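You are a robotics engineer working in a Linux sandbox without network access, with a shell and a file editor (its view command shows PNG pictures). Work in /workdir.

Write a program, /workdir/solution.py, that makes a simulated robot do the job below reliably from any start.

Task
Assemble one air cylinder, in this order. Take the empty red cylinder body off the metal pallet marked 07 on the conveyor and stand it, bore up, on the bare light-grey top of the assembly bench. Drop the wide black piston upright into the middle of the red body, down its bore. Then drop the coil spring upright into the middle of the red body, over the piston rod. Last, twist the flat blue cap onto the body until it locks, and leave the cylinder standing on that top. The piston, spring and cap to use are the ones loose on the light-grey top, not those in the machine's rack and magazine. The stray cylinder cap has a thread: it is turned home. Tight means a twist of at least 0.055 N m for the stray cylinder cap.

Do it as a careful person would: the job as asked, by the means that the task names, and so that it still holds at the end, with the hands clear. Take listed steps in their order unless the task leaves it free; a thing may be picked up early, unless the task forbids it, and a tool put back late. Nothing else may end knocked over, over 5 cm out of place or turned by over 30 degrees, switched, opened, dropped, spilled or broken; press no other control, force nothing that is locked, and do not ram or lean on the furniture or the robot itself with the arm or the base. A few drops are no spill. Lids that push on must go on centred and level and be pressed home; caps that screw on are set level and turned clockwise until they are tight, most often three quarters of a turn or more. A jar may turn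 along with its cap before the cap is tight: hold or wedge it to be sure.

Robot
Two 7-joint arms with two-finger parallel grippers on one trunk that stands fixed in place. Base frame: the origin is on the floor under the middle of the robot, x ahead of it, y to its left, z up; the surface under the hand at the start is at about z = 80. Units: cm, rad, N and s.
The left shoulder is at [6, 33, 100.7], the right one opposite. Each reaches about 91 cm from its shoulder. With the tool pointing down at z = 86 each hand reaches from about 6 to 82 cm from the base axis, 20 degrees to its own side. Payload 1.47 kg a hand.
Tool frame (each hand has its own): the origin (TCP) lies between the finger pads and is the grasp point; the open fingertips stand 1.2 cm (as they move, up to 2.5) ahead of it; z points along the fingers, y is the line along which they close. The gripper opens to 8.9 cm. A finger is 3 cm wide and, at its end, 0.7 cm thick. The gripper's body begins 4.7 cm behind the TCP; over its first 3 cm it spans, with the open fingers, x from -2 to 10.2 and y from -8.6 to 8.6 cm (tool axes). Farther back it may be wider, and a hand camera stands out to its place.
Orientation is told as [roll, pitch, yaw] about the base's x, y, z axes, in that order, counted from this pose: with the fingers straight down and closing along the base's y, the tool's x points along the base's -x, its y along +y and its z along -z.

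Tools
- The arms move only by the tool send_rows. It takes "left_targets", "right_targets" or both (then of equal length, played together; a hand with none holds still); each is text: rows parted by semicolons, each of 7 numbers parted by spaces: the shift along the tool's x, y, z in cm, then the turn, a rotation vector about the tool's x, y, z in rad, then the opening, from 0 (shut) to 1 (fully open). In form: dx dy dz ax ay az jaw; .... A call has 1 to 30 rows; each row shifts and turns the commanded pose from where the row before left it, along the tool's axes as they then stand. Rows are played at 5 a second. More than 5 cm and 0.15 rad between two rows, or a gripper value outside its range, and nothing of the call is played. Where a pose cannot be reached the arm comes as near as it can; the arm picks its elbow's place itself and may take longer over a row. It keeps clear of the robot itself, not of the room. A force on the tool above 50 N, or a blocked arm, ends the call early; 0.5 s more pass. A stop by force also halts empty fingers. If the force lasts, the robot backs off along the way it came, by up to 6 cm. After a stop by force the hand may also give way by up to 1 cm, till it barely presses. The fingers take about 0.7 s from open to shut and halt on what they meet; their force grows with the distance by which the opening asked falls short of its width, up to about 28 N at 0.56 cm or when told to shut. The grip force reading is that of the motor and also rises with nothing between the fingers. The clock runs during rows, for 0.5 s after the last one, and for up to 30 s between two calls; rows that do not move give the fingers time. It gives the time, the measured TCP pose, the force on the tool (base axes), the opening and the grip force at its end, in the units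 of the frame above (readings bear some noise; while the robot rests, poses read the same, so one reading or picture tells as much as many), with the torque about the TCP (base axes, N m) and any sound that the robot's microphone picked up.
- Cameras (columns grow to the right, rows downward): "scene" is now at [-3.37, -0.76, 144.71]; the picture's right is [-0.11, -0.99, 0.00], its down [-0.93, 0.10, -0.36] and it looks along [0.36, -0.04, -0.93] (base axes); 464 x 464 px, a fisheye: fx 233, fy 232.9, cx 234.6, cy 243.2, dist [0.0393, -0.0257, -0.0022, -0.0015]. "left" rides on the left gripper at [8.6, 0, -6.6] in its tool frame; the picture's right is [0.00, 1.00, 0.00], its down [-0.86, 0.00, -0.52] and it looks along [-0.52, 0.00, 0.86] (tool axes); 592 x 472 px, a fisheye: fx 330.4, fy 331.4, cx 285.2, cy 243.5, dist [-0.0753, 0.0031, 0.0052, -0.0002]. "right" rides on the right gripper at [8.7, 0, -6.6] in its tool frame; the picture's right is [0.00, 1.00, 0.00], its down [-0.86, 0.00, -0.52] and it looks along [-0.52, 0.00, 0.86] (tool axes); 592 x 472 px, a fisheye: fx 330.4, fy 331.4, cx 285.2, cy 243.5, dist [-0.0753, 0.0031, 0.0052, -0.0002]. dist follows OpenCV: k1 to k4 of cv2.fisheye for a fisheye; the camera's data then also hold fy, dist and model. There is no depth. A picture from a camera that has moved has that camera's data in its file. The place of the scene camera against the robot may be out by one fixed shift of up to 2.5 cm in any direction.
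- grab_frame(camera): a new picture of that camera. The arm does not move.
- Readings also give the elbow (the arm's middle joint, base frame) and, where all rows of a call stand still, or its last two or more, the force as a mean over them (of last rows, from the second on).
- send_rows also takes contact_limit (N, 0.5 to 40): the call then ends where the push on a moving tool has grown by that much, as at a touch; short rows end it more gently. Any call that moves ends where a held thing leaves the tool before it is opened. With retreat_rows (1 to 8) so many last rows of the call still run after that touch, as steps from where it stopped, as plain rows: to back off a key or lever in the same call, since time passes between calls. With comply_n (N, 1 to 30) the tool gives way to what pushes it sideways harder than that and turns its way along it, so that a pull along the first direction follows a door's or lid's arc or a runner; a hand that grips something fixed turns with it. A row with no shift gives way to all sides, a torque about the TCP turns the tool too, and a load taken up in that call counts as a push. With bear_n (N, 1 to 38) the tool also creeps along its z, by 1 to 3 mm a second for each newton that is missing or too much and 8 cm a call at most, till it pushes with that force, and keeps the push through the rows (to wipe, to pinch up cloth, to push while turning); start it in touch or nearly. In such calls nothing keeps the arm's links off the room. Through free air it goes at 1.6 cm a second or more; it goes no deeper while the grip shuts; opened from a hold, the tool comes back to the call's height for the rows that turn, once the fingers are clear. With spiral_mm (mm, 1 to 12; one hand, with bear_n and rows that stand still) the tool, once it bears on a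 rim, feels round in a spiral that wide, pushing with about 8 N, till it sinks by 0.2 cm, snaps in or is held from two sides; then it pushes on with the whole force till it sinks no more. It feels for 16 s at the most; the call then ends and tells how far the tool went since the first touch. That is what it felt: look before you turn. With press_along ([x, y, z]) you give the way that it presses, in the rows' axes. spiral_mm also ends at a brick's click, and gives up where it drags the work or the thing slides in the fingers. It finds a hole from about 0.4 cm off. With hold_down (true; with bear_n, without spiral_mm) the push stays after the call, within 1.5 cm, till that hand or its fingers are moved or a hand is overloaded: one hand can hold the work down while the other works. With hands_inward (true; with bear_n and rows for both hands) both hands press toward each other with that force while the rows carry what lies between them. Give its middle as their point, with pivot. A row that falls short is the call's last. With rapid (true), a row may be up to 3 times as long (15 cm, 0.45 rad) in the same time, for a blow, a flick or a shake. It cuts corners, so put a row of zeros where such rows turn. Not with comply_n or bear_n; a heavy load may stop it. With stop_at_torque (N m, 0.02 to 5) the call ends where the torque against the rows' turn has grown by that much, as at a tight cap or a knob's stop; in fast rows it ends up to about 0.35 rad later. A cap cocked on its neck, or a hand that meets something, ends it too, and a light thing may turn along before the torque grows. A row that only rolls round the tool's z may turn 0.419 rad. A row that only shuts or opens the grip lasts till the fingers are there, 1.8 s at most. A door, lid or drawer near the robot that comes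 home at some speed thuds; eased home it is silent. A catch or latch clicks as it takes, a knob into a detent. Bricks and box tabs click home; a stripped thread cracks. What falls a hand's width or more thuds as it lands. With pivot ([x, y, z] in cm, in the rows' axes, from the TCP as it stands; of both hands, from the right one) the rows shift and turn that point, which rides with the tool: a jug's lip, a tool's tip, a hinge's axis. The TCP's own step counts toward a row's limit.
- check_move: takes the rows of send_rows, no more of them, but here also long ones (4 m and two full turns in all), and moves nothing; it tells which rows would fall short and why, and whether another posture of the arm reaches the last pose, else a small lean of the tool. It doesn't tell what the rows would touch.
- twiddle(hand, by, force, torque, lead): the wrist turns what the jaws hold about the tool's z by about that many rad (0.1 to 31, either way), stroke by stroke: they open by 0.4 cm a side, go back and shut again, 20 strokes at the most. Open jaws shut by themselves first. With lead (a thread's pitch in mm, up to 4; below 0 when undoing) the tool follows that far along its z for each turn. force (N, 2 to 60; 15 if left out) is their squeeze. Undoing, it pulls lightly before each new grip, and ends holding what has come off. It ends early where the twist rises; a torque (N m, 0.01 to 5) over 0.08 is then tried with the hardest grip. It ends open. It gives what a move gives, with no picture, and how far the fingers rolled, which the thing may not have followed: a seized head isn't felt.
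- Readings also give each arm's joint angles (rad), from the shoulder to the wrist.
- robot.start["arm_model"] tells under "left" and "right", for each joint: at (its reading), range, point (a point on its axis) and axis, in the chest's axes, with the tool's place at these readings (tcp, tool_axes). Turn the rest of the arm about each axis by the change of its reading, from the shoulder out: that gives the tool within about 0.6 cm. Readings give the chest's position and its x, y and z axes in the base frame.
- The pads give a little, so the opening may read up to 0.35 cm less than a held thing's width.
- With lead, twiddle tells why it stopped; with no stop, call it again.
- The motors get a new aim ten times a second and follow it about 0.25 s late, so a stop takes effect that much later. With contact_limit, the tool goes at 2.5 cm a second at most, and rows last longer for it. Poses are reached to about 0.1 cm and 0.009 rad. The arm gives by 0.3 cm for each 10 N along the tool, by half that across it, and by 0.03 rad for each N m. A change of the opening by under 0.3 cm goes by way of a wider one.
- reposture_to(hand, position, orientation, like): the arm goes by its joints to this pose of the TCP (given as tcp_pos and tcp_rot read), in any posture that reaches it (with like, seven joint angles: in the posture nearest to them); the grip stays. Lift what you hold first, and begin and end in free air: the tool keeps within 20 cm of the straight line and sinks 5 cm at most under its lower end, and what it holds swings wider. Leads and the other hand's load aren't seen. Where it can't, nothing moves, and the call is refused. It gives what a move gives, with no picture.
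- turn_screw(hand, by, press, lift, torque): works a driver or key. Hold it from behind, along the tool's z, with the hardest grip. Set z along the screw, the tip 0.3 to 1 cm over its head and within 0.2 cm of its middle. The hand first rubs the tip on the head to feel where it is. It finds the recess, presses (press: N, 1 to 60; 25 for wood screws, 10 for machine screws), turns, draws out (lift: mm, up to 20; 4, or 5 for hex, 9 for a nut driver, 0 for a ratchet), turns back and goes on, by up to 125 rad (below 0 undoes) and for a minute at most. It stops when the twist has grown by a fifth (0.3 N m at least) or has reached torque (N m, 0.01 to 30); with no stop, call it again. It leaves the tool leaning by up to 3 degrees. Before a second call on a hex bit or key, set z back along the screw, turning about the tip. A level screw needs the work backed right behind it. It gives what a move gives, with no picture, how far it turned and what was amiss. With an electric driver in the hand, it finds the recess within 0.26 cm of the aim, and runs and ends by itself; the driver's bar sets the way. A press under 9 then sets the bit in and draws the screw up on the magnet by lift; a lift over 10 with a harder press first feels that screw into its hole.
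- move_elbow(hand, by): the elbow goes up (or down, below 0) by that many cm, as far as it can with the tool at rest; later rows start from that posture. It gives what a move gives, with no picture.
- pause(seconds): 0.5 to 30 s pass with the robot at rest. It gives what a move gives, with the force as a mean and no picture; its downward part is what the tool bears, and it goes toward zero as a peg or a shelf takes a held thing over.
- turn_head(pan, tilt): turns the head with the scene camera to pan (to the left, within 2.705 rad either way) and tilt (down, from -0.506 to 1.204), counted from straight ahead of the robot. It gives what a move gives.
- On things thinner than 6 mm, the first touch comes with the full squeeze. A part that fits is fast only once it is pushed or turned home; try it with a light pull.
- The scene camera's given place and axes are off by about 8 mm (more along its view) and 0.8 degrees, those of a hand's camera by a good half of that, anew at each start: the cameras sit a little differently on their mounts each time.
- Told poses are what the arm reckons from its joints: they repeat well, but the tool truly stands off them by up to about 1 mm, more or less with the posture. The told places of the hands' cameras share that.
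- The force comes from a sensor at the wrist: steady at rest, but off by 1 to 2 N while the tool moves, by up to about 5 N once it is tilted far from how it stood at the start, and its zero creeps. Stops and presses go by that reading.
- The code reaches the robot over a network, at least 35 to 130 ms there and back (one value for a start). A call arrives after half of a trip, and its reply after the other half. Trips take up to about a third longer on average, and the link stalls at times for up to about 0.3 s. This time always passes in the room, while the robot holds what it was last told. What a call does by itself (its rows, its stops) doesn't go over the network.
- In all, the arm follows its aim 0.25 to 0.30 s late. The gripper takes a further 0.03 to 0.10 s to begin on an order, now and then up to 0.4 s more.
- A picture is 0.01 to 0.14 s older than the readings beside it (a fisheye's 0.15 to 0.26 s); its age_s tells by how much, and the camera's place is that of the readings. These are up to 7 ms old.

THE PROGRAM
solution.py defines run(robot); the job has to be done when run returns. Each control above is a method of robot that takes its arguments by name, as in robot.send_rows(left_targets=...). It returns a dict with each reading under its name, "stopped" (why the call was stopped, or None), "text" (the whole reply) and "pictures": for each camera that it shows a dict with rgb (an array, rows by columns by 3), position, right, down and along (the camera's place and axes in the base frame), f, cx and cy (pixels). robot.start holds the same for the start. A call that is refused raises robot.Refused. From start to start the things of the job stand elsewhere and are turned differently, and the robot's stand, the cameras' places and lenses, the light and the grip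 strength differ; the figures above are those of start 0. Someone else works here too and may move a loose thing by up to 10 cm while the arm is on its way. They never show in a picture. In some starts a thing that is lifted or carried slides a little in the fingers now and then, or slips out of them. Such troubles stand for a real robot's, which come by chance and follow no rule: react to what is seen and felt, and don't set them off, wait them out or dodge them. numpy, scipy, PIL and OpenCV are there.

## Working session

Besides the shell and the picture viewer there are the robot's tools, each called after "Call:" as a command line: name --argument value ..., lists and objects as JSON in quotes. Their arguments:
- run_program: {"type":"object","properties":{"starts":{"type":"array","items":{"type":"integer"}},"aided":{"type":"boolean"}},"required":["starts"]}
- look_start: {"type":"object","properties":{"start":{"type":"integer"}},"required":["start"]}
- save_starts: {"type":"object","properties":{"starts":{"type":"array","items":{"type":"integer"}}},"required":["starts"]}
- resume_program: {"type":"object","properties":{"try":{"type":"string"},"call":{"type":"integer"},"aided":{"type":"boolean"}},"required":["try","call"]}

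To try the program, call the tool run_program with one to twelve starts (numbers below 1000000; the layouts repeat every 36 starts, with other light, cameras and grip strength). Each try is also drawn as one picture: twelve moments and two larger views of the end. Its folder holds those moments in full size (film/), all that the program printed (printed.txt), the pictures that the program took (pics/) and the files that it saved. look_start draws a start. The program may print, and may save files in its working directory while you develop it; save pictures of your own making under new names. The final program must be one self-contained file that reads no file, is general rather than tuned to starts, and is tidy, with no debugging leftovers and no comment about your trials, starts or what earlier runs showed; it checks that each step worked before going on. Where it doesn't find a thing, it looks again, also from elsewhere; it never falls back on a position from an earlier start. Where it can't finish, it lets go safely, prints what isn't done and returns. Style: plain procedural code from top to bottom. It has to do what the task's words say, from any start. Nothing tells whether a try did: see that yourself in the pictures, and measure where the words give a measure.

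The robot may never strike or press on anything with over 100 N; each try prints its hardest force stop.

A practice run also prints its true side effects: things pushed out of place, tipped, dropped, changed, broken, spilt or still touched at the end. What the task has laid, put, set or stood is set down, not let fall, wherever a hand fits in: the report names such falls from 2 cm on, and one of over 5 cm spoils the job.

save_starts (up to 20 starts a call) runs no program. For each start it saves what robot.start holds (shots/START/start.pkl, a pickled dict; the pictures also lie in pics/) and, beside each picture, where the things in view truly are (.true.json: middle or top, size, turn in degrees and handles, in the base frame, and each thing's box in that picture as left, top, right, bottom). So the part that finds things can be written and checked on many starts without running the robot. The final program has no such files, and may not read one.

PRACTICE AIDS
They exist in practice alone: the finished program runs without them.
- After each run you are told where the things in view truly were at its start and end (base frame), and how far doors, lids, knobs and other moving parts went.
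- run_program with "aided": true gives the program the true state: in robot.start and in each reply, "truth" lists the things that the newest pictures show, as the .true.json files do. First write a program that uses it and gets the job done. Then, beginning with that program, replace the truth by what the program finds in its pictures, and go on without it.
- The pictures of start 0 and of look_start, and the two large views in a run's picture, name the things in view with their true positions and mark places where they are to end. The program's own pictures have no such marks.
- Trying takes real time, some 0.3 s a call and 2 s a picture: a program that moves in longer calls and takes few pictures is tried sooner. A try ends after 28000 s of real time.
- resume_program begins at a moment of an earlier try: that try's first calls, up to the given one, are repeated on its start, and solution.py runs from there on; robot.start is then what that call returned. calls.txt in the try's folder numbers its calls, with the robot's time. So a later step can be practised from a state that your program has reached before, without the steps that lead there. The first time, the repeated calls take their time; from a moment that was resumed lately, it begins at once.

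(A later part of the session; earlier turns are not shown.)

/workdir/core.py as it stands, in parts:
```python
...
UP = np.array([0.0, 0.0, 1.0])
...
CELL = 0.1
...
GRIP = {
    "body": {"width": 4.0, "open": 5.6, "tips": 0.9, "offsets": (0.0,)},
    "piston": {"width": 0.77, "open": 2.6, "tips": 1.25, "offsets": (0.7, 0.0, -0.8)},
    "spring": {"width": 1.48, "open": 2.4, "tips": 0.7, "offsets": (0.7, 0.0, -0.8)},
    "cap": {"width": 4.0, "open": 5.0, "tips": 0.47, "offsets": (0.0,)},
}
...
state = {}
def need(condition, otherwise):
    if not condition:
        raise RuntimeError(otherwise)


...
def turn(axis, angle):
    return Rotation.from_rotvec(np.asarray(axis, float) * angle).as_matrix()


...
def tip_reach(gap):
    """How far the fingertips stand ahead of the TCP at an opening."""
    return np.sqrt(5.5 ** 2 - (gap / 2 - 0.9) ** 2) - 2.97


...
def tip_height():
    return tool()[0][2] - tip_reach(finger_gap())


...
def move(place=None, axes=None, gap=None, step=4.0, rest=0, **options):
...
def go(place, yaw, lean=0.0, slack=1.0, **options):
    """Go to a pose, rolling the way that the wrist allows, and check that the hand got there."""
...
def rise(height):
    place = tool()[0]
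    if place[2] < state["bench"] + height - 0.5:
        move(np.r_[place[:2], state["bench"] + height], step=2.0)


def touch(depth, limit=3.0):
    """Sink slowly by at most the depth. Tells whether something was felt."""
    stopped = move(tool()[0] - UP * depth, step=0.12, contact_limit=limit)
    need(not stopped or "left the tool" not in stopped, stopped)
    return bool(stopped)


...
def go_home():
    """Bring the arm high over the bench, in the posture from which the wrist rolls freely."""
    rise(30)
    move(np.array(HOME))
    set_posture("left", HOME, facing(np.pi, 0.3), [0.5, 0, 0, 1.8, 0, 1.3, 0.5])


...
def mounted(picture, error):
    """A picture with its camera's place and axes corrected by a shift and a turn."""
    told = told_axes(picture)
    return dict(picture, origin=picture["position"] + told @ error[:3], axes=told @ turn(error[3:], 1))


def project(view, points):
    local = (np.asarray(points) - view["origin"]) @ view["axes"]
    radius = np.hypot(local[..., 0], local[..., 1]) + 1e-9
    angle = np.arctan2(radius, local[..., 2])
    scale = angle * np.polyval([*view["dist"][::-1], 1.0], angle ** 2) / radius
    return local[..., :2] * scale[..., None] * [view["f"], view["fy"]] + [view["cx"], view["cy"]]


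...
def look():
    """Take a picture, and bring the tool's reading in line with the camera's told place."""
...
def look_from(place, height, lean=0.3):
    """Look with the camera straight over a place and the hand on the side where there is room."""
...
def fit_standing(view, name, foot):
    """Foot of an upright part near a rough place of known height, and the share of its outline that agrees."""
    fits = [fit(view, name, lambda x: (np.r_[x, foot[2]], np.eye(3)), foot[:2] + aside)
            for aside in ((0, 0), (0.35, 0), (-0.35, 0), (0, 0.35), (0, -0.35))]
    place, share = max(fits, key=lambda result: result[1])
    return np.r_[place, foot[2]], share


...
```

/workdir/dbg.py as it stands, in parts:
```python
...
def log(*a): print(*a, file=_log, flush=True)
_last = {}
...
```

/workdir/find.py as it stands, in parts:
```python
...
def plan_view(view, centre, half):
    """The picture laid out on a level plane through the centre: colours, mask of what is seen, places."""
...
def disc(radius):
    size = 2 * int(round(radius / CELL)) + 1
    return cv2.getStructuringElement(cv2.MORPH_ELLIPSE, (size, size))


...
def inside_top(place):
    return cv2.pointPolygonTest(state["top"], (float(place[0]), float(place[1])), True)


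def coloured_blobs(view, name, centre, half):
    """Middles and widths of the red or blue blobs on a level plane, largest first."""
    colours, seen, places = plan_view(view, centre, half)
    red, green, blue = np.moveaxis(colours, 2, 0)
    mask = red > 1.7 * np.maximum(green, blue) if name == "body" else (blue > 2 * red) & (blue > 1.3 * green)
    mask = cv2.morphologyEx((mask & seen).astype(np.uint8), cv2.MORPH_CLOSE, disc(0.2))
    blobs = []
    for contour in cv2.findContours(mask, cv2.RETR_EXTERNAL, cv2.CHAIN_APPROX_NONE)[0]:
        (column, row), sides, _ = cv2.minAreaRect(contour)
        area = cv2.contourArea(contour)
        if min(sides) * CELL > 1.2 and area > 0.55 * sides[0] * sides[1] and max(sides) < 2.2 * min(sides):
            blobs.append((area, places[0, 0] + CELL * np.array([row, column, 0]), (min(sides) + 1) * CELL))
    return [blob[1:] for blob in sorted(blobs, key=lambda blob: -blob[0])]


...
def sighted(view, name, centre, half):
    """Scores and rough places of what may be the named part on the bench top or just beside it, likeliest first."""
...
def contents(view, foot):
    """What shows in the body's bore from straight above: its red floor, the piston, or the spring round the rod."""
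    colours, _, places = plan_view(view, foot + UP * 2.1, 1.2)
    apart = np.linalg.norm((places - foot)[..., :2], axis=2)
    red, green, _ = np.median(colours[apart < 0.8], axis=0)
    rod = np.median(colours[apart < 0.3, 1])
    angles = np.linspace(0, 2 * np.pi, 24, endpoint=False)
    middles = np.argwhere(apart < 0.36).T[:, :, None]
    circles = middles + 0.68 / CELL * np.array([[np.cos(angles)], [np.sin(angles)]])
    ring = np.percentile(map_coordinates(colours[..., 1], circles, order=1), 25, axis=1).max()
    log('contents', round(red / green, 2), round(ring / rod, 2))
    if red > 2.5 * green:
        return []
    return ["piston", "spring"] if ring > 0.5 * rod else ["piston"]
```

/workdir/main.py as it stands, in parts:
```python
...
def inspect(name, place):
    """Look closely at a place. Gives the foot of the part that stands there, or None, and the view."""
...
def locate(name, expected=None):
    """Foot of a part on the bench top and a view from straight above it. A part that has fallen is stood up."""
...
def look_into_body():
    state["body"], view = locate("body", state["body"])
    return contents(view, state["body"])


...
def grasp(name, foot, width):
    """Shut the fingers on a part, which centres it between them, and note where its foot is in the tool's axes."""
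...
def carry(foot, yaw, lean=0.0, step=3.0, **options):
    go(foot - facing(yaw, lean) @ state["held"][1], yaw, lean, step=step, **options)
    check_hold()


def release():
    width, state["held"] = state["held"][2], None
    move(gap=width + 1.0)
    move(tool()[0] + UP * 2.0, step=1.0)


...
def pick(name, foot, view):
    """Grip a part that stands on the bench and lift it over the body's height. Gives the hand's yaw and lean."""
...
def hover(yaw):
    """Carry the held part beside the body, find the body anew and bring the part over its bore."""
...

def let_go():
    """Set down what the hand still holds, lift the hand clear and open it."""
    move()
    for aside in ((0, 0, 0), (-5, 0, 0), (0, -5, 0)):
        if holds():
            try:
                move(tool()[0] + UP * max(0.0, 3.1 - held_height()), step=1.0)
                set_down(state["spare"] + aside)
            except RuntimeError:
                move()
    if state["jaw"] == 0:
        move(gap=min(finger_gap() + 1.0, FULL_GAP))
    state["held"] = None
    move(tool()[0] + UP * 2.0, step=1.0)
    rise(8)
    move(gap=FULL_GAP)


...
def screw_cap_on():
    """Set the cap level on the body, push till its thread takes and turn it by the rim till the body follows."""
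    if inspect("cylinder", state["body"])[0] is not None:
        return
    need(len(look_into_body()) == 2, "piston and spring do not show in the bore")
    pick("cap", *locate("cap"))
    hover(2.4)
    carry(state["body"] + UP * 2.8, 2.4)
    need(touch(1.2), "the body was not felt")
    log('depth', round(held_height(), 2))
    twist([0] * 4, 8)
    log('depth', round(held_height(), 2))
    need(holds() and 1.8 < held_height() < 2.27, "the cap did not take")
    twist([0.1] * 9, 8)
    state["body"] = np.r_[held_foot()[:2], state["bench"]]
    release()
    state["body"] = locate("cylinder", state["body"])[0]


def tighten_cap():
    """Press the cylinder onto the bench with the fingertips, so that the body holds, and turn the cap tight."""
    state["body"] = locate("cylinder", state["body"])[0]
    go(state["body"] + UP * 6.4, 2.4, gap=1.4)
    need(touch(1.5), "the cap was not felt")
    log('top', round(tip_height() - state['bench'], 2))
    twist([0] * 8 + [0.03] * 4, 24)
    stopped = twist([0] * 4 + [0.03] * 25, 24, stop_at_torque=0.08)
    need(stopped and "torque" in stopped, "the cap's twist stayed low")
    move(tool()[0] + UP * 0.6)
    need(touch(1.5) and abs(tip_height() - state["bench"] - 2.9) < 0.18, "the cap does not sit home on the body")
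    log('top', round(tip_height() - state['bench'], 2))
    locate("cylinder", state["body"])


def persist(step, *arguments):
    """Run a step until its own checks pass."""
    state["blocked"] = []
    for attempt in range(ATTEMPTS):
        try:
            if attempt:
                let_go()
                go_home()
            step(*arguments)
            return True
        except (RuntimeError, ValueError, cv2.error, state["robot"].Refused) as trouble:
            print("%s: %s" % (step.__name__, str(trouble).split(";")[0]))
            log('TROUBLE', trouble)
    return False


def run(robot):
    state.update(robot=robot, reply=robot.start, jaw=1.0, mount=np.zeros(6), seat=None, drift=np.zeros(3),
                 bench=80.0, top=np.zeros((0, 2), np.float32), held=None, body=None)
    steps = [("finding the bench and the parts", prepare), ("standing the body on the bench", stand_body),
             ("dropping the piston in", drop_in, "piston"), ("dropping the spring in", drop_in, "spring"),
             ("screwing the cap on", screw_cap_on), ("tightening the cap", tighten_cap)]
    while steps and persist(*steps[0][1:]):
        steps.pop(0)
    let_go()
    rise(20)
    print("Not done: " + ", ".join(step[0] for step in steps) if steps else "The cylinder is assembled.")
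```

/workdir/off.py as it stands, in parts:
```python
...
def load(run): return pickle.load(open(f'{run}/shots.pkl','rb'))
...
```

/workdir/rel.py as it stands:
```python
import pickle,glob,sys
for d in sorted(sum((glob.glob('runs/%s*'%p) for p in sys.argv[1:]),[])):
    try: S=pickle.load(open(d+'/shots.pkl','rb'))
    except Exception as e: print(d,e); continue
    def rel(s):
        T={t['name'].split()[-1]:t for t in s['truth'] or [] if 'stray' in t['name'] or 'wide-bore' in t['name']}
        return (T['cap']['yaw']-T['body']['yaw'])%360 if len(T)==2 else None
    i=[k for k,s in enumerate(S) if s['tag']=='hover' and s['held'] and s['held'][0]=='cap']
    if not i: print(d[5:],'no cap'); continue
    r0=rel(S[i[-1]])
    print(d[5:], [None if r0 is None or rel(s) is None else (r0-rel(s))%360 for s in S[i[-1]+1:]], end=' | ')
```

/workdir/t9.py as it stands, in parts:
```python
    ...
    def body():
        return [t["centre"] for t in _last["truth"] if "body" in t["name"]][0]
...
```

```bash
cd /workdir && cat t12.py | head -40; grep -n "hover\|#11[0-6] " runs/027_start1045/log.txt | tail -9 | cut -c1-150
```

```text
def lay(name, spot, yaw, leans=(-0.35, 1.05), to=None):
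    foot, view = locate(name)
    w = GRIP[name]["width"]
    tips = {"spring": 1.0, "piston": 1.4, "body": 1.2}[name]
    go(foot + UP * 8, 0.1, leans[0], gap=GRIP[name]["open"])
    go(foot + UP * tips - facing(0.1, leans[0])[:, 2] * tip_reach(w), 0.1, leans[0], step=1.0)
    grasp(name, foot, w)
    rise(9)
    go(np.r_[spot, state["bench"] + 7], yaw, leans[1])
    touch(7)
    move(gap=w + 2, rest=2); state["held"] = None
    rise(12)
    tr('laid', name); go_home()


def spin(name, by):
    t = [t for t in _last["truth"] if name in t["name"]][0]


def run(robot):
    state.update(robot=robot, reply=robot.start, jaw=1.0, mount=np.zeros(6), seat=None, drift=np.zeros(3),
                 bench=80.0, top=np.zeros((0, 2), np.float32), held=None, body=None)
    persist(prepare)
    persist(stand_body)
    rng = np.random.default_rng(int(robot.start["left_tcp_pos"][0] * 100))
    def spot():
        return free_spot(look_from(np.array([40, 6, state["bench"]]), 30, 0.4), (rng.uniform(32, 40), rng.uniform(-4, 8)))[:2]
    persist(lambda: lay("body", spot(), rng.uniform(0.1, 1.9)))
    global stand_up
    keep, stand_up = stand_up, stand_wrong
    try:
        locate("body")
    except RuntimeError as e:
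        print(e)
    let_go(); go_home(); tr('wrong', 'body')
    stand_up = keep
    print(persist(stand_body))
    pick("piston", *locate("piston"))
81:  #60 pic 16 hover
123:  #85 pic 23 hover
164:  #110 158.3 send l [48.57, -2.44, 86.08] [-0.002, 0.0, 2.006] F [0.0, -0.1, 0.4] T [0.01, 0.0, 0.0] g 4.0 27.7 
166:  #111 160.4 send l [37.04, 6.46, 85.84] [-0.002, 0.005, 2.393] F [-0.1, -0.3, 0.3] T [0.03, -0.02, 0.0] g 4.0 27.6 
168:  #112 pic 31 hover
170:  #113 162.2 send l [40.65, 3.11, 85.89] [0.002, -0.007, 2.4] F [-0.4, 0.1, 0.6] T [-0.04, -0.06, 0.0] g 4.0 27.2 
172:  #114 163.1 send l [40.54, 3.11, 85.66] [-0.002, 0.006, 2.4] F [-0.1, 0.1, 0.4] T [-0.02, -0.01, 0.0] g 4.0 27.5 
174:  #115 165.6 send l [40.56, 3.08, 85.01] [-0.002, 0.006, 2.4] F [-0.3, -0.1, 1.2] T [-0.01, -0.05, 0.0] g 4.0 28.3 stopped in row 9 (left hand): T
177:  #116 167.0 send l [40.63, 3.0, 84.98] [0.0, 0.007, 2.4] F [-0.9, 0.1, 6.2] T [0.01, 0.07, 0.0] g 4.0 27.9 
```

```bash
cd /workdir && cp main.py main_v2.py && python3 - <<'E'
s=open('main.py').read()
s=s.replace('''def let_go():
''','''def feel_cap(foot):
    """Height of the cap's top over the bench, felt with the fingertips, or None where it is not on the body."""
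    go(foot + UP * 6.6, 2.4, gap=1.4)
    return tip_height() - state["bench"] if touch(1.7) else None


def cap_has_taken():
    """Tell whether the cap already sits in the body's thread. One that lies loose on the body is taken off."""
    spots = sighted(look_from(state["body"], 16), "cylinder", state["body"], 5)
    if not spots or np.linalg.norm(spots[0][1] - state["body"]) > 2.8:
        return False
    place = spots[0][1]
    height = feel_cap(place)
    log('loose', place, height)
    if height is None or height < 3.08:
        return height is not None
    go(place + UP * 6.6, 2.4, gap=5.6)
    foot = place + UP * (height - 0.8)
    move(foot + UP * (0.2 + tip_reach(4.0)), contact_limit=3)
    grasp("cap", foot, 4.0)
    raise RuntimeError("the cap lay loose on the body")


def let_go():
''')
s=s.replace('''    if inspect("cylinder", state["body"])[0] is not None:
        return
''','''    if cap_has_taken():
        return
''')
s=s.replace('''    go(state["body"] + UP * 6.4, 2.4, gap=1.4)
    need(touch(1.5), "the cap was not felt")
''','''    need(feel_cap(state["body"]), "the cap was not felt")
''')
s=s.replace('''def persist(step, *arguments):''','''def persist(title, step, *arguments):''')
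s=s.replace('''print("%s: %s" % (step.__name__, str(trouble).split(";")[0]))''','''print("While %s: %s." % (title, str(trouble).split(";")[0]))''')
s=s.replace('persist(*steps[0][1:])','persist(*steps[0])')
open('main.py','w').write(s)
E
python3 - <<'E'
import pickle,numpy as np
S=pickle.load(open('/workdir/runs/027_start1045/shots.pkl','rb')); s=S[31]
np.set_printoptions(precision=6,suppress=True)
init='''
def restore(robot):
    state.update(robot=robot, reply=robot.start, jaw=0.0, mount=np.array(%r), seat=(np.array(%r), np.array(%r)), drift=np.zeros(3),
                 bench=%r, top=np.array(%r, np.float32), held=("cap", np.array(%r), 4.0), body=np.array(%r), spare=np.array([48.5, -2.3, 80.0]), blocked=[])
''' % (s['mount'].tolist(), s['seat'][0].tolist(), s['seat'][1].tolist(), float(s['bench']), s['top'].round(2).tolist(), s['held'][1].tolist(), s['body'].tolist())
open('/workdir/t15.py','w').write(init+'''
def T():
    return [(t["name"].split()[-1], t["centre"], t.get("tilt")) for t in state["reply"].get("truth") or [] if "stray" in t["name"] or "wide-bore" in t["name"]]
def run(robot):
    restore(robot); look()
    for d, a in ((0.3, 0), (0.7, 2), (1.2, 4), (1.7, 1), (2.1, 3), (2.6, 5)):
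        carry(state["body"] + UP * 3.05 + turn(UP, a) @ [d, 0, 0], 2.4)
        move(gap=5.2, rest=2); state["held"] = None
        let_go(); look(); move()
        print("dropped", d, T())
        for k in range(3):
            try:
                print("  taken:", cap_has_taken()); break
            except RuntimeError as e:
                print("  ", e); let_go(); go_home()
        print("  after", T())
        try:
            print("  ", look_into_body())
            pick("cap", *locate("cap")); hover(2.4)
        except RuntimeError as e:
            print("  FAILED", e); return
    carry(state["body"] + UP * 3.05, 2.4)
    move(gap=5.2, rest=2); state["held"] = None
    let_go(); look(); move(); print("dropped centred", T())
    print(persist("screw", screw_cap_on), persist("tighten", tighten_cap)); let_go(); rise(20)
''')
E
cat core.py find.py main.py t15.py dbg.py > solution.py; python3 -m py_compile solution.py
```

```text
(no output)
```

Call:
resume_program --try "027_start1045" --call 113 --aided true

```text
start 1045: the program ran to its end; ended at 382 s after 166 calls; force stops 0; side effects: cap tipped; picture: runs/035_start1045/film.png
truly, at the start (base frame, cm): wide-bore cylinder body middle [64.8, 36.5, 98.1], turned -78.0 degrees; bench top top [36.5, -37.3, 80.0], turned -90.0 degrees; wide piston middle [43.9, 11.2, 81.0], turned 154.0 degrees; coil spring middle [39.8, -14.1, 80.7], turned 161.0 degrees; stray cylinder cap middle [48.5, -2.3, 80.4], turned -90.0 degrees
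truly, at the end (base frame, cm): wide-bore cylinder body middle [40.6, 3.2, 81.2], turned -79.0 degrees; bench top top [36.5, -37.3, 80.0], turned -90.0 degrees; wide piston middle [40.6, 3.2, 81.3], turned 145.0 degrees; coil spring middle [40.7, 3.3, 81.5], turned 163.0 degrees; right plug front thumb screw middle [63.4, -18.8, 86.0], turned to 0.0 degrees (shut 0.0, open 270.0); stray cylinder cap middle [42.1, 5.0, 81.8], turned -13.0 degrees; right signal plug middle [65.7, -18.8, 85.1], turned -90.0 degrees; right plug rear thumb screw middle [68.0, -18.8, 86.0], turned to 0.0 degrees (shut 0.0, open 270.0); right signal cable middle [69.1, -16.1, 86.2]; gauge lever middle [60.6, -47.3, 94.0], turned to -0.0 degrees (shut 0.0, open 55.0); gauge zero key middle [66.0, -51.7, 96.1], slid to -0.0 (shut 0.0, open 0.3); left plug front thumb screw middle [63.4, 16.7, 86.0], turned to 0.0 degrees (shut 0.0, open 270.0)
truly, parts that move: gauge lever turns from 0 (shut) to 55 (open) degrees: -0 at the start, -0 to -0 on the way, -0 at the end; spring shuttle slides from 0 (shut) to 76 (open) mm: 0 at the start, 0 to 0 on the way, 0 at the end; left clamp knob turns from 0 (shut) to 90 (open) degrees: 0 at the start, 0 to 0 on the way, 0 at the end; coupler strap slides from 0 (shut) to 8 (open) mm: 0 at the start, 0 to 0 on the way, 0 at the end; right clamp knob turns from 0 (shut) to 90 (open) degrees: 0 at the start, 0 to 0 on the way, 0 at the end; left plug front thumb screw turns from 0 (shut) to 270 (open) degrees: 0 at the start, 0 to 0 on the way, 0 at the end; left plug rear thumb screw turns from 0 (shut) to 270 (open) degrees: 0 at the start, 0 to 0 on the way, 0 at the end; right plug front thumb screw turns from 0 (shut) to 270 (open) degrees: 0 at the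 start, 0 to 0 on the way, 0 at the end
dropped 0.3 [('body', [40.6, 3.2, 81.2], 0), ('cap', [40.8, 3.1, 82.9], 1)]
   the cap lay loose on the body
  taken: False
  after [('body', [40.6, 3.2, 81.2], 0), ('cap', [48.5, -2.2, 80.4], 0)]
   ['piston', 'spring']
dropped 0.7 [('body', [40.6, 3.2, 81.2], 0), ('cap', [40.2, 3.8, 82.9], 2)]
   the cap lay loose on the body
  taken: False
  after [('body', [40.6, 3.2, 81.2], 0), ('cap', [48.5, -2.2, 80.4], 0)]
   ['piston', 'spring']
dropped 1.2 [('body', [40.6, 3.2, 81.2], 0), ('cap', [39.7, 2.2, 82.9], 0)]
   the cap lay loose on the body
  taken: False
  after [('body', [40.6, 3.2, 81.2], 0), ('cap', [48.5, -2.1, 80.4], 0)]
   ['piston', 'spring']
dropped 1.7 [('body', [40.6, 3.2, 81.2], 0), ('cap', [42.1, 5.0, 81.8], 70)]
  taken: False
  after [('body', [40.6, 3.2, 81.2], 0), ('cap', [42.1, 5.0, 81.8], 70)]
   ['piston', 'spring']
  FAILED the cap is not to be seen on the bench top
```

```bash
cd /workdir && python3 - <<'E'
s=open('t15.py').read()
head=s[:s.index('def run(robot)')]
open('t16.py','w').write(head+'''
def true(n): return [t for t in state["reply"]["truth"] if n in t["name"]][0]
def run(robot):
    restore(robot); look()
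    for d, a in ((3.6, 4.0), (3.1, 4.0), (2.7, 4.0), (2.3, 4.0), (1.9, 4.0), (1.55, 4.0)):
        carry(state["body"] + UP * 3.05 + turn(UP, a) @ [d, 0, 0], 2.4)
        move(gap=4.6, rest=2); state["held"] = None
        let_go(); look_from(state["body"], 16); move()
        print("dropped", d, T())
        c, b = np.array(true("stray")["centre"]), np.array(true("wide-bore")["centre"])
        if true("stray")["tilt"] > 10:
            away = (b - c)[:2] / np.linalg.norm((b - c)[:2])
            yaw = np.arctan2(away[1], away[0]) % np.pi
            foot = np.r_[b[:2], state["bench"]]
            go(foot + UP * 8, yaw, gap=5.6)
            go(foot + np.r_[away, 0] + UP * (0.9 + tip_reach(4)), yaw)
            grasp("body", foot, 4.0)
            carry(foot + np.r_[3.5 * away, 0.1], yaw, step=0.7); release(); rise(8)
            state["body"] = foot + np.r_[3.5 * away, 0]
            print("   slid", T())
        if true("stray")["tilt"] > 10: return
        look_into_body()
        pick("cap", *locate("cap")); hover(2.4)
        if state["body"][1] > 9: a = 1.0
''')
E
cat core.py find.py main.py t16.py dbg.py > solution.py; python3 -m py_compile solution.py
```

```text
(no output)
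```

Call:
resume_program --try "027_start1045" --call 113 --aided true

```text
start 1045: the program ran to its end; ended at 432 s after 186 calls; force stops 0; side effects: cap is still touched; picture: runs/036_start1045/film.png
truly, at the start (base frame, cm): wide-bore cylinder body middle [64.8, 36.5, 98.1], turned -78.0 degrees; bench top top [36.5, -37.3, 80.0], turned -90.0 degrees; wide piston middle [43.9, 11.2, 81.0], turned 154.0 degrees; coil spring middle [39.8, -14.1, 80.7], turned 161.0 degrees; stray cylinder cap middle [48.5, -2.3, 80.4], turned -90.0 degrees
truly, at the end (base frame, cm): wide-bore cylinder body middle [52.4, 16.3, 81.2], turned -77.0 degrees; bench top top [36.5, -37.3, 80.0], turned -90.0 degrees; wide piston middle [52.3, 16.3, 81.3], turned 146.0 degrees; coil spring middle [52.3, 16.4, 81.5], turned 164.0 degrees; stray cylinder cap middle [52.3, 16.3, 83.3], turned -63.0 degrees; left plug front thumb screw middle [63.4, 16.7, 86.0], turned to 0.0 degrees (shut 0.0, open 270.0); left signal plug middle [65.7, 16.7, 85.1], turned -90.0 degrees; left signal cable middle [69.0, 20.1, 85.8]; workpiece pallet middle [70.5, 39.8, 95.4], turned -90.0 degrees; right signal cable middle [69.1, -16.1, 86.2]; right plug front thumb screw middle [63.4, -18.8, 86.0], turned to 0.0 degrees (shut 0.0, open 270.0); right signal plug middle [65.7, -18.8, 85.1], turned -90.0 degrees; gauge lever middle [60.6, -47.3, 94.0], turned to -0.0 degrees (shut 0.0, open 55.0); right plug rear thumb screw middle [68.0, -18.8, 86.0], turned to 0.0 degrees (shut 0.0, open 270.0); gauge zero key middle [66.0, -51.7, 96.1], slid to -0.0 (shut 0.0, open 0.3); workpiece pallet middle [88.6, 39.8, 95.4], turned -90.0 degrees
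truly, parts that move: right plug front thumb screw turns from 0 (shut) to 270 (open) degrees: 0 at the start, 0 to 0 on the way, 0 at the end; right plug rear thumb screw turns from 0 (shut) to 270 (open) degrees: 0 at the start, 0 to 0 on the way, 0 at the end; gauge lever turns from 0 (shut) to 55 (open) degrees: -0 at the start, -0 to -0 on the way, -0 at the end; gauge zero key slides from 0 (shut) to 3 (open) mm: -0 at the start, -0 to -0 on the way, -0 at the end; left plug front thumb screw turns from 0 (shut) to 270 (open) degrees: 0 at the start, 0 to 0 on the way, 0 at the end; left plug rear thumb screw turns from 0 (shut) to 270 (open) degrees: 0 at the start, 0 to 0 on the way, 0 at the end; right clamp knob turns from 0 (shut) to 90 (open) degrees: 0 at the start, 0 to 0 on the way, 0 at the end; coupler strap slides from 0 (shut) to 8 (open) mm: 0 at the start, 0 to 0 on the way, 0 at the end
dropped 3.6 [('body', [40.7, 3.3, 81.2], 0), ('cap', [37.7, 0.1, 80.4], 0)]
dropped 3.1 [('body', [40.7, 3.3, 81.2], 0), ('cap', [38.9, 1.4, 81.8], 65)]
   slid [('body', [43.0, 5.8, 81.2], 0), ('cap', [38.9, 1.6, 80.4], 0)]
dropped 2.7 [('body', [43.0, 5.8, 81.2], 0), ('cap', [41.4, 3.8, 81.8], 65)]
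   slid [('body', [45.2, 8.6, 81.2], 0), ('cap', [41.5, 4.0, 80.4], 0)]
dropped 2.3 [('body', [45.2, 8.6, 81.2], 0), ('cap', [43.4, 6.6, 81.8], 62)]
   slid [('body', [47.5, 11.3, 81.2], 0), ('cap', [43.4, 6.8, 80.4], 0)]
dropped 1.9 [('body', [47.5, 11.3, 81.2], 0), ('cap', [45.7, 9.7, 81.8], 70)]
   slid [('body', [50.0, 13.7, 81.2], 0), ('cap', [46.1, 10.1, 80.4], 0)]
dropped 1.55 [('body', [50.0, 13.7, 81.2], 0), ('cap', [48.3, 11.9, 81.8], 67)]
   slid [('body', [52.4, 16.3, 81.2], 0), ('cap', [48.5, 12.3, 80.4], 0)]
```

```bash
cd /workdir && python3 - <<'E'
s=open('find.py').read()
old=s[s.index('def coloured_blobs'):s.index('    blobs = []')]
new='''def coloured_cells(view, name, centre, half):
    """Mask of what is red or blue on a level plane, and the places."""
    colours, seen, places = plan_view(view, centre, half)
    red, green, blue = np.moveaxis(colours, 2, 0)
    mask = red > 1.7 * np.maximum(green, blue) if name == "body" else (blue > 2 * red) & (blue > 1.3 * green)
    return cv2.morphologyEx((mask & seen).astype(np.uint8), cv2.MORPH_CLOSE, disc(0.2)), places


def coloured_blobs(view, name, centre, half):
    """Middles and widths of the red or blue blobs on a level plane, largest first."""
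    mask, places = coloured_cells(view, name, centre, half)
'''
s=s.replace(old,new); open('find.py','w').write(s)
s=open('main.py').read()
old=s[s.index('def cap_has_taken'):s.index('def let_go')]
new='''def slide_body(way):
    """Grip the body and draw it along the bench, so that what leans on it sinks down flat."""
    foot, yaw = state["body"], np.arctan2(way[1], way[0]) % np.pi
    need(inside_top(foot + 3.5 * way) > 2, "no room to slide the body")
    go(foot + way + UP * 8, yaw, gap=5.6)
    need(not move(foot + way + UP * (0.9 + tip_reach(4.0)), contact_limit=3), "the fingers met something by the body")
    grasp("body", foot, 4.0)
    state["body"] = state["spare"] = foot + 3.5 * way
    carry(state["body"] + UP * 0.1, yaw, step=0.7)
    release()


def cap_has_taken():
    """Tell whether the cap sits in the body's thread. One that has only fallen onto the body is got off it."""
    blue, places = coloured_cells(look_from(state["body"], 16), "cap", state["body"] + UP * 2.7, 5.5)
    if blue.sum() * CELL ** 2 < 2:
        return False
    place = np.r_[places[blue > 0, :2].mean(0), state["bench"]]
    apart = np.linalg.norm(place - state["body"])
    log('loose', place, apart, blue.sum() * CELL ** 2)
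    if apart > 1.8:
        if apart < 3.0:
            slide_body((state["body"] - place) / apart)
        return False
    height = feel_cap(place)
    if height is None or height < 3.08:
        return height is not None
    foot = place + UP * (height - 0.8)
    go(place + UP * 6.6, 2.4, gap=5.6)
    move(foot + UP * (0.2 + tip_reach(4.0)), contact_limit=3)
    grasp("cap", foot, 4.0)
    raise RuntimeError("the cap lay loose on the body")


'''
s=s.replace(old,new); open('main.py','w').write(s)
s=open('t15.py').read()
s=s.replace('((0.3, 0), (0.7, 2), (1.2, 4), (1.7, 1), (2.1, 3), (2.6, 5))','((1.35, 4), (1.7, 1), (2.1, 3), (2.6, 5), (3.0, 0.2), (3.7, 2.2), (0.5, 1))')
open('t15.py','w').write(s)
E
cat core.py find.py main.py t15.py dbg.py > solution.py; python3 -m py_compile solution.py
```

```text
(no output)
```

Call:
resume_program --try "027_start1045" --call 113 --aided true

```text
start 1045: the program ran to its end; ended at 545 s after 280 calls; force stops 0; side effects: none; picture: runs/037_start1045/film.png
truly, at the start (base frame, cm): wide-bore cylinder body middle [64.8, 36.5, 98.1], turned -78.0 degrees; bench top top [36.5, -37.3, 80.0], turned -90.0 degrees; wide piston middle [43.9, 11.2, 81.0], turned 154.0 degrees; coil spring middle [39.8, -14.1, 80.7], turned 161.0 degrees; stray cylinder cap middle [48.5, -2.3, 80.4], turned -90.0 degrees
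truly, at the end (base frame, cm): wide-bore cylinder body middle [38.4, 1.7, 81.2], turned -85.0 degrees; bench top top [36.5, -37.3, 80.0], turned -90.0 degrees; wide piston middle [38.4, 1.7, 81.3], turned 137.0 degrees; stray cylinder cap middle [38.4, 1.7, 82.5], turned 39.0 degrees; gauge lever middle [60.6, -47.3, 94.0], turned to -0.0 degrees (shut 0.0, open 55.0); right plug front thumb screw middle [63.4, -18.8, 86.0], turned to 0.0 degrees (shut 0.0, open 270.0); right signal plug middle [65.7, -18.8, 85.1], turned -90.0 degrees; gauge zero key middle [66.0, -51.7, 96.1], slid to -0.0 (shut 0.0, open 0.3); right signal cable middle [69.1, -16.1, 86.2]; right plug rear thumb screw middle [68.0, -18.8, 86.0], turned to 0.0 degrees (shut 0.0, open 270.0)
truly, parts that move: right plug front thumb screw turns from 0 (shut) to 270 (open) degrees: 0 at the start, 0 to 0 on the way, 0 at the end; right plug rear thumb screw turns from 0 (shut) to 270 (open) degrees: 0 at the start, 0 to 0 on the way, 0 at the end; gauge lever turns from 0 (shut) to 55 (open) degrees: -0 at the start, -0 to -0 on the way, -0 at the end; gauge zero key slides from 0 (shut) to 3 (open) mm: -0 at the start, -0 to -0 on the way, -0 at the end; spring shuttle slides from 0 (shut) to 76 (open) mm: 0 at the start, 0 to 0 on the way, 0 at the end; left plug front thumb screw turns from 0 (shut) to 270 (open) degrees: 0 at the start, 0 to 0 on the way, 0 at the end; left plug rear thumb screw turns from 0 (shut) to 270 (open) degrees: 0 at the start, 0 to 0 on the way, 0 at the end
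dropped 1.35 [('body', [40.6, 3.2, 81.2], 0), ('cap', [39.6, 2.1, 82.9], 0)]
   the cap lay loose on the body
  taken: False
  after [('body', [40.6, 3.2, 81.2], 0), ('cap', [48.5, -2.2, 80.4], 0)]
   ['piston', 'spring']
dropped 1.7 [('body', [40.6, 3.2, 81.2], 0), ('cap', [42.1, 5.0, 81.9], 70)]
  taken: False
  after [('body', [38.5, 0.3, 81.2], 0), ('cap', [41.8, 4.7, 80.4], 0)]
   ['piston', 'spring']
dropped 2.1 [('body', [38.5, 0.3, 81.2], 0), ('cap', [36.1, 0.7, 81.8], 67)]
  taken: False
  after [('body', [42.1, -0.2, 81.2], 0), ('cap', [36.6, 0.8, 80.4], 0)]
   ['piston', 'spring']
dropped 2.6 [('body', [42.1, -0.2, 81.2], 0), ('cap', [42.7, -2.7, 81.8], 64)]
  taken: False
  after [('body', [41.2, 3.2, 81.2], 0), ('cap', [42.3, -2.3, 80.4], 0)]
   ['piston', 'spring']
dropped 3.0 [('body', [41.2, 3.2, 81.2], 0), ('cap', [43.9, 3.7, 81.7], 59)]
  taken: False
  after [('body', [37.8, 2.3, 81.2], 0), ('cap', [43.8, 3.4, 80.4], 0)]
   ['piston', 'spring']
dropped 3.7 [('body', [37.9, 2.2, 81.2], 0), ('cap', [35.4, 5.8, 80.4], 0)]
  taken: False
  after [('body', [37.9, 2.2, 81.2], 0), ('cap', [35.4, 5.8, 80.4], 0)]
   ['piston', 'spring']
dropped 0.5 [('body', [37.9, 2.2, 81.2], 0), ('cap', [38.1, 2.7, 82.9], 2)]
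   the cap lay loose on the body
  taken: False
  after [('body', [37.9, 2.2, 81.2], 0), ('cap', [35.4, 5.8, 80.4], 0)]
   ['piston', 'spring']
dropped centred [('body', [38.0, 2.1, 81.2], 0), ('cap', [38.0, 2.1, 82.6], 0)]
True True
```

```bash
cd /workdir && grep -h "^loose\|TROUBLE" runs/037*/log.txt; python3 rel.py 037
```

```text
loose [39.619  1.95  80.004] 1.4554622367286476 13.200000000000003
loose [41.92   4.689 80.004] 2.1089285379948555 3.6600000000000006
loose [36.347  0.544 80.004] 2.2194907890786717 4.120000000000001
loose [42.641 -2.587 80.004] 2.2907426606414156 4.670000000000001
loose [43.764  3.576 80.004] 2.6225576375319397 5.310000000000001
loose [35.694  5.221 80.004] 3.7188595800844007 9.170000000000002
loose [38.116  2.592 80.004] 0.513220781820932 13.080000000000002
loose [35.655  5.254 80.004] 3.854874919327365 9.120000000000001
loose [38.019  1.993 80.004] 0.14543731469042856 12.530000000000003
037_start1045 [1.0, None, None, None] | 
```

```bash
cd /workdir && python3 - <<'E'
import pickle
S=pickle.load(open('runs/037_start1045/shots.pkl','rb'))
for s in S[-6:]:
    print(s['n'],s['tag'],[(t['name'].split()[-1],t['yaw'],t['centre'][2]) for t in s['truth'] or [] if 'stray' in t['name'] or 'wide-bore' in t['name']])
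E
tail -32 runs/037_start1045/log.txt | grep -v CHANGED | cut -c1-170 | head -22
```

```text
244 pick [('body', -80.0, 81.2), ('cap', 58.0, 80.4)]
252 hover [('body', -80.0, 81.2), ('cap', 81.0, 83.5)]
259 run [('body', -80.0, 81.2), ('cap', 80.0, 82.6)]
262 cap_has_taken [('cap', 80.0, 82.6)]
267 inspect [('cap', 80.0, 82.6)]
276 inspect [('cap', 39.0, 82.5)]
  #257 505.1 send l [37.85, 2.3, 87.89] [0.002, 0.003, 2.402] F [0.4, -0.2, 0.7] T [0.02, 0.05, 0.01] g 5.25 0.0 
  #258 506.3 send l [37.84, 2.3, 87.91] [0.002, 0.003, 2.402] F [0.6, -0.2, 0.2] T [0.0, 0.08, 0.0] g 8.88 0.0 
  #259 pic 52 run
  #260 507.3 send l [37.85, 2.3, 87.91] [0.002, 0.003, 2.402] F [0.5, -0.3, 0.1] T [0.02, 0.06, 0.01] g 8.88 0.0 
  #261 509.6 send l [31.71, 2.14, 87.24] [0.002, 0.297, 3.14] F [0.2, -0.5, 0.6] T [0.07, 0.04, 0.03] g 8.88 0.1 
  #262 pic 53 cap_has_taken
loose [38.019  1.993 80.004] 0.14543731469042856 12.530000000000003
  #263 511.6 send l [38.04, 2.17, 86.6] [0.002, 0.002, 2.401] F [0.4, -0.1, 0.7] T [-0.01, 0.04, 0.01] g 1.37 0.0 
  #264 514.6 send l [38.09, 2.08, 85.52] [0.0, 0.002, 2.403] F [0.2, 0.0, 0.9] T [0.01, 0.04, 0.01] g 1.37 0.1 stopped in row 12 (left hand): TOUCH
  #265 515.5 send l [38.04, 2.15, 87.04] [0.0, 0.004, 2.401] F [0.3, -0.4, 0.6] T [0.04, 0.04, 0.0] g 1.37 0.0 
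  #266 517.8 send l [31.73, 2.08, 87.15] [-0.005, 0.302, 3.14] F [0.4, -0.8, 0.1] T [0.11, 0.05, 0.04] g 1.37 0.1 
  #267 pic 54 inspect
inspect cylinder [38.003  2.003 80.004] 1.0
  #268 520.0 send l [38.02, 2.12, 86.53] [0.005, -0.002, 2.402] F [0.5, 0.1, 0.5] T [-0.04, 0.07, 0.0] g 1.37 0.0 
  #269 523.1 send l [38.02, 2.1, 85.52] [0.005, -0.002, 2.402] F [0.3, 0.3, 1.1] T [-0.06, 0.03, 0.0] g 1.37 0.0 stopped in row 12 (left hand): TOUCH
top 3.01
  #270 526.1 send l [38.28, 1.82, 85.46] [0.002, 0.009, 2.285] F [-1.4, 2.2, 21.9] T [0.11, 0.2, 0.02] g 1.41 0.7 
  #271 533.0 send l [38.42, 1.71, 85.47] [-0.007, 0.012, 1.693] F [-0.3, 1.0, 2.9] T [0.02, 0.06, 0.0] g 1.37 0.1 stopped in row 25 (left hand): the torque grew by the am
  #272 533.8 send l [38.4, 1.7, 86.02] [-0.007, 0.01, 1.695] F [0.7, 0.0, 0.6] T [-0.02, 0.1, 0.0] g 1.37 0.0 
  #273 535.8 send l [38.45, 1.65, 85.5] [-0.007, 0.01, 1.693] F [0.6, 0.1, 1.1] T [-0.03, 0.08, 0.0] g 1.37 0.1 stopped in row 7 (left hand): TOUCH
top 2.99
  #274 536.6 send l [38.4, 1.65, 86.97] [-0.007, 0.012, 1.693] F [0.5, 0.3, 0.2] T [-0.06, 0.07, 0.01] g 1.37 0.0 
```

```bash
cd /workdir && cat > mk17.py <<'E'
import pickle,numpy as np,sys
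name,k=sys.argv[1],int(sys.argv[2])
S=pickle.load(open('/workdir/runs/027_start1045/shots.pkl','rb')); s=S[k]
init='''
NAME=%r
def restore(robot):
    state.update(robot=robot, reply=robot.start, jaw=0.0, mount=np.array(%r), seat=(np.array(%r), np.array(%r)), drift=np.zeros(3),
                 bench=%r, top=np.array(%r, np.float32), held=(NAME, np.array(%r), GRIP[NAME]["width"]), body=np.array(%r), spare=np.array([36, -5, 80.0]), blocked=[])
def true(n): return [t for t in _last["truth"] if n in t["name"]][0]
def T():
    b = true("wide-bore")["centre"]
    return [((np.array(t["centre"]) - b).round(1), t.get("tilt")) for t in _last["truth"] if NAME in t["name"] and "centre" in t and "shuttle" not in t["name"]]
''' % (name, s['mount'].tolist(), s['seat'][0].tolist(), s['seat'][1].tolist(), float(s['bench']), s['top'].round(2).tolist(), s['held'][1].tolist(), s['body'].tolist())
open('t17.py','w').write(init+open(sys.argv[3]).read())
E
cat > b17.py <<'E'
def run(robot):
    restore(robot); look()
    for d, a in ((2.5, 4.3), (2.0, 4.3), (1.7, 1), (1.35, 3), (1.0, 5), (0.7, 0.2), (0.5, 2.2), (0.35, 4.3), (0.22, 1)):
        carry(state["body"] + UP * 3.05 + turn(UP, a) @ [d, 0, 0], 1.2)
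        move(gap=GRIP[NAME]["width"] + 0.7, rest=2); state["held"] = None
        let_go(); view = look_from(state["body"], 16); move()
        print("dropped", d, T(), round(fit_standing(view, "body", state["body"])[1], 2), contents(view, state["body"]))
        t = true("wide piston" if NAME == "piston" else "coil")
        if t["centre"][2] > 82.8 and t["tilt"] < 8:
            foot = np.r_[t["centre"][:2], state["bench"] + 2.47]
            go(foot + UP * 6, 1.2, gap=GRIP[NAME]["open"])
            go(foot + UP * (GRIP[NAME]["tips"] + tip_reach(GRIP[NAME]["width"])), 1.2)
            grasp(NAME, foot, GRIP[NAME]["width"]); carry(foot + UP * 0.7, 1.2); hover(1.2)
        elif t["centre"][2] < 81.1:
            for k in range(4):
                try:
                    pick(NAME, *locate(NAME)); break
                except RuntimeError as e:
                    print("  ", e); let_go(); go_home()
            hover(1.2)
        else:
            return
E
python3 mk17.py piston 16 b17.py; cat core.py find.py main.py t17.py dbg.py > solution.py; python3 -m py_compile solution.py
```

```text
(no output)
```

Call:
resume_program --try "027_start1045" --call 61 --aided true

```text
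start 1045: the program ran to its end; ended at 337 s after 165 calls; force stops 0; side effects: none; picture: runs/038_start1045/film.png
truly, at the start (base frame, cm): wide-bore cylinder body middle [64.8, 36.5, 98.1], turned -78.0 degrees; bench top top [36.5, -37.3, 80.0], turned -90.0 degrees; wide piston middle [43.9, 11.2, 81.0], turned 154.0 degrees; coil spring middle [39.8, -14.1, 80.7], turned 161.0 degrees; stray cylinder cap middle [48.5, -2.3, 80.4], turned -90.0 degrees
truly, at the end (base frame, cm): wide-bore cylinder body middle [40.5, 3.2, 81.2], turned -79.0 degrees; bench top top [36.5, -37.3, 80.0], turned -90.0 degrees; wide piston middle [40.5, 3.1, 81.3], turned -107.0 degrees; coil spring middle [39.8, -14.1, 80.7], turned 161.0 degrees; stray cylinder cap middle [48.5, -2.3, 80.4], turned -90.0 degrees; left signal plug middle [65.7, 16.7, 85.1], turned -90.0 degrees; right plug front thumb screw middle [63.4, -18.8, 86.0], turned to 0.0 degrees (shut 0.0, open 270.0); gauge lever middle [60.6, -47.3, 94.0], turned to -0.0 degrees (shut 0.0, open 55.0); right signal plug middle [65.7, -18.8, 85.1], turned -90.0 degrees; left signal cable middle [69.0, 20.1, 85.8]; right signal cable middle [69.1, -16.1, 86.2]; right plug rear thumb screw middle [68.0, -18.8, 86.0], turned to 0.0 degrees (shut 0.0, open 270.0); gauge zero key middle [66.0, -51.7, 96.1], slid to -0.0 (shut 0.0, open 0.3)
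truly, parts that move: gauge lever turns from 0 (shut) to 55 (open) degrees: -0 at the start, -0 to -0 on the way, -0 at the end; spring shuttle slides from 0 (shut) to 76 (open) mm: 0 at the start, 0 to 0 on the way, 0 at the end; left clamp knob turns from 0 (shut) to 90 (open) degrees: 0 at the start, 0 to 0 on the way, 0 at the end; coupler strap slides from 0 (shut) to 8 (open) mm: 0 at the start, 0 to 0 on the way, 0 at the end; right clamp knob turns from 0 (shut) to 90 (open) degrees: 0 at the start, 0 to 0 on the way, 0 at the end; left plug front thumb screw turns from 0 (shut) to 270 (open) degrees: 0 at the start, 0 to 0 on the way, 0 at the end; left plug rear thumb screw turns from 0 (shut) to 270 (open) degrees: 0 at the start, 0 to 0 on the way, 0 at the end; right plug front thumb screw turns from 0 (shut) to 270 (open) degrees: 0 at the start, 0 to 0 on the way, 0 at the end
dropped 2.5 [(array([-3.3, -5.4, -0.5]), 109)] 0.94 []
   the piston had fallen over
   the piston had fallen over
dropped 2.0 [(array([-0.8, -1.8,  2.3]), 0)] 0.83 []
dropped 1.7 [(array([0.9, 1.3, 2.3]), 0)] 0.78 []
dropped 1.35 [(array([-1.3,  0.1,  2.3]), 4)] 0.74 []
dropped 1.0 [(array([ 0. , -0.7,  2.3]), 0)] 0.82 ['piston']
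dropped 0.7 [(array([0.6, 0.1, 2.3]), 0)] 0.82 ['piston', 'spring']
dropped 0.5 [(array([ 0. , -0.1,  0.1]), 0)] 0.95 ['piston']
```

```bash
cd /workdir && python3 mk17.py spring 23 b17.py; cat core.py find.py main.py t17.py dbg.py > solution.py; python3 -m py_compile solution.py
```

```text
(no output)
```

Call:
resume_program --try "027_start1045" --call 86 --aided true

```text
start 1045: the program ran to its end; ended at 354 s after 156 calls; force stops 0; side effects: none; picture: runs/039_start1045/film.png
truly, at the start (base frame, cm): wide-bore cylinder body middle [64.8, 36.5, 98.1], turned -78.0 degrees; bench top top [36.5, -37.3, 80.0], turned -90.0 degrees; wide piston middle [43.9, 11.2, 81.0], turned 154.0 degrees; coil spring middle [39.8, -14.1, 80.7], turned 161.0 degrees; stray cylinder cap middle [48.5, -2.3, 80.4], turned -90.0 degrees
truly, at the end (base frame, cm): wide-bore cylinder body middle [40.5, 3.2, 81.2], turned -79.0 degrees; bench top top [36.5, -37.3, 80.0], turned -90.0 degrees; wide piston middle [40.6, 3.3, 81.3], turned 145.0 degrees; coil spring middle [40.7, 3.4, 81.5], turned -157.0 degrees; stray cylinder cap middle [48.7, -2.2, 80.4], turned -90.0 degrees; left signal plug middle [65.7, 16.7, 85.1], turned -90.0 degrees; right plug front thumb screw middle [63.4, -18.8, 86.0], turned to 0.0 degrees (shut 0.0, open 270.0); gauge lever middle [60.6, -47.3, 94.0], turned to -0.0 degrees (shut 0.0, open 55.0); right signal plug middle [65.7, -18.8, 85.1], turned -90.0 degrees; left signal cable middle [69.0, 20.1, 85.8]; right signal cable middle [69.1, -16.1, 86.2]; right plug rear thumb screw middle [68.0, -18.8, 86.0], turned to 0.0 degrees (shut 0.0, open 270.0); gauge zero key middle [66.0, -51.7, 96.1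], slid to -0.0 (shut 0.0, open 0.3)
truly, parts that move: left plug front thumb screw turns from 0 (shut) to 270 (open) degrees: 0 at the start, 0 to 0 on the way, 0 at the end; left plug rear thumb screw turns from 0 (shut) to 270 (open) degrees: 0 at the start, 0 to 0 on the way, 0 at the end; right plug front thumb screw turns from 0 (shut) to 270 (open) degrees: 0 at the start, 0 to 0 on the way, 0 at the end; right plug rear thumb screw turns from 0 (shut) to 270 (open) degrees: 0 at the start, 0 to 0 on the way, 0 at the end; gauge lever turns from 0 (shut) to 55 (open) degrees: -0 at the start, -0 to -0 on the way, -0 at the end; gauge zero key slides from 0 (shut) to 3 (open) mm: -0 at the start, -0 to -0 on the way, -0 at the end
dropped 2.5 [(array([-2.3, -3.3, -0.4]), 90)] 0.95 ['piston']
   stopped in row 9 (left hand): the arm was blocked (forearm on something outside); the commanded pose is now the measured one
dropped 2.0 [(array([-2.6, -2.5, -0.4]), 90)] 0.93 ['piston']
   the spring had fallen over
dropped 1.7 [(array([1. , 1.5, 2. ]), 0)] 0.89 ['piston']
dropped 1.35 [(array([-1.1,  0.1,  2. ]), 4)] 0.88 ['piston']
dropped 1.0 [(array([ 0.3, -1. ,  2. ]), 4)] 0.88 ['piston']
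dropped 0.7 [(array([0.2, 0.2, 0.3]), 0)] 0.94 ['piston', 'spring']
```

```bash
cd /workdir && L=$(grep -n "arm was blocked" runs/039_start1045/log.txt | head -1 | cut -d: -f1); sed -n "$((L-14)),$((L+4))p" runs/039_start1045/log.txt | cut -c1-175; python3 - <<'E'
import pickle,numpy as np,cv2
from PIL import Image
exec(open('core.py').read()); exec(open('find.py').read().replace("log('contents'","('contents'"))
rows=[]
for r in ('038','039'):
    S=pickle.load(open('runs/%s_start1045/shots.pkl'%r,'rb')); T=[]
    for s in S:
        if s['tag']=='run' and not s['held']:
            v=mounted(s['pic'],s['mount']); u,w=project(v,s['body']+UP*2.5).astype(int)
            T.append(cv2.resize(s['pic']['rgb'][w-75:w+75,u-75:u+75],(240,240),interpolation=cv2.INTER_CUBIC))
    rows.append(np.hstack((T[1:] if r=='038' else T)[:6]))
Image.fromarray(np.vstack(rows)).save('v/rim.png')
E
```

```text
  #17 pic 5 stand_up
fallen over [38.27  -0.214  4.124] 0.74
  #18 151.4 send l [37.12, -1.83, 87.94] [0.0, -0.002, 0.984] F [0.0, -0.2, 0.4] T [0.02, 0.01, 0.0] g 4.51 0.1 
  #19 pic 6 stand_up
fallen over [38.179 -0.229  4.115] 1.0
fallen end (array([38.179, -0.229,  4.115]), np.float64(1.0))
  #20 153.0 send l [37.82, -0.62, 86.3] [0.003, 0.005, 0.982] F [-0.3, -0.2, 0.4] T [0.01, -0.05, 0.0] g 2.74 0.0 
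  #21 155.1 send l [37.86, -0.7, 82.67] [0.003, 0.005, 0.982] F [0.0, -0.4, 0.5] T [0.04, -0.01, 0.0] g 2.74 0.0 
  #22 156.1 send l [37.87, -0.7, 82.68] [0.003, 0.005, 0.982] F [-0.2, 0.0, 0.4] T [-0.01, -0.03, 0.0] g 1.48 27.7 
own [-0.627  0.029  1.938]
  #23 157.4 send l [37.9, -0.64, 86.6] [-0.003, -0.002, 0.981] F [0.0, -0.1, 0.6] T [0.0, 0.0, 0.0] g 1.48 28.3 
      in hand spring [-0.75  0.03  1.9 ] tilt 90 [38.3, 0.0, 84.7]
  #24 159.0 send l [35.26, -10.34, 86.35] [0.007, 0.004, 0.398] F [-0.1, 0.6, 0.2] T [-0.09, -0.03, 0.0] g 1.48 28.2 
      in hand spring [-0.73  0.05  1.95] tilt 90 [35.9, -10.0, 84.4]
  #25 162.1 send l [36.78, -9.73, 86.17] [-0.017, 0.862, 0.387] F [-2.2, -0.7, 0.0] T [0.03, -0.24, 0.02] g 1.48 27.8 stops so far: 1 / stopped in row 9 (left hand): the arm w
      in hand spring [-0.72  0.02  1.88] tilt 41 [35.9, -10.1, 84.4]
  #26 162.9 send l [36.78, -9.74, 86.17] [-0.017, 0.862, 0.385] F [-1.8, -0.7, 0.0] T [0.02, -0.19, 0.01] g 1.48 27.8 stops so far: 1
      in hand spring [-0.72  0.03  1.87] tilt 41 [35.9, -10.1, 84.4]
  #27 163.8 send l [36.78, -9.74, 86.17] [-0.017, 0.862, 0.385] F [-1.9, -0.7, 0.2] T [0.04, -0.22, 0.01] g 1.48 27.8 stops so far: 1
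```

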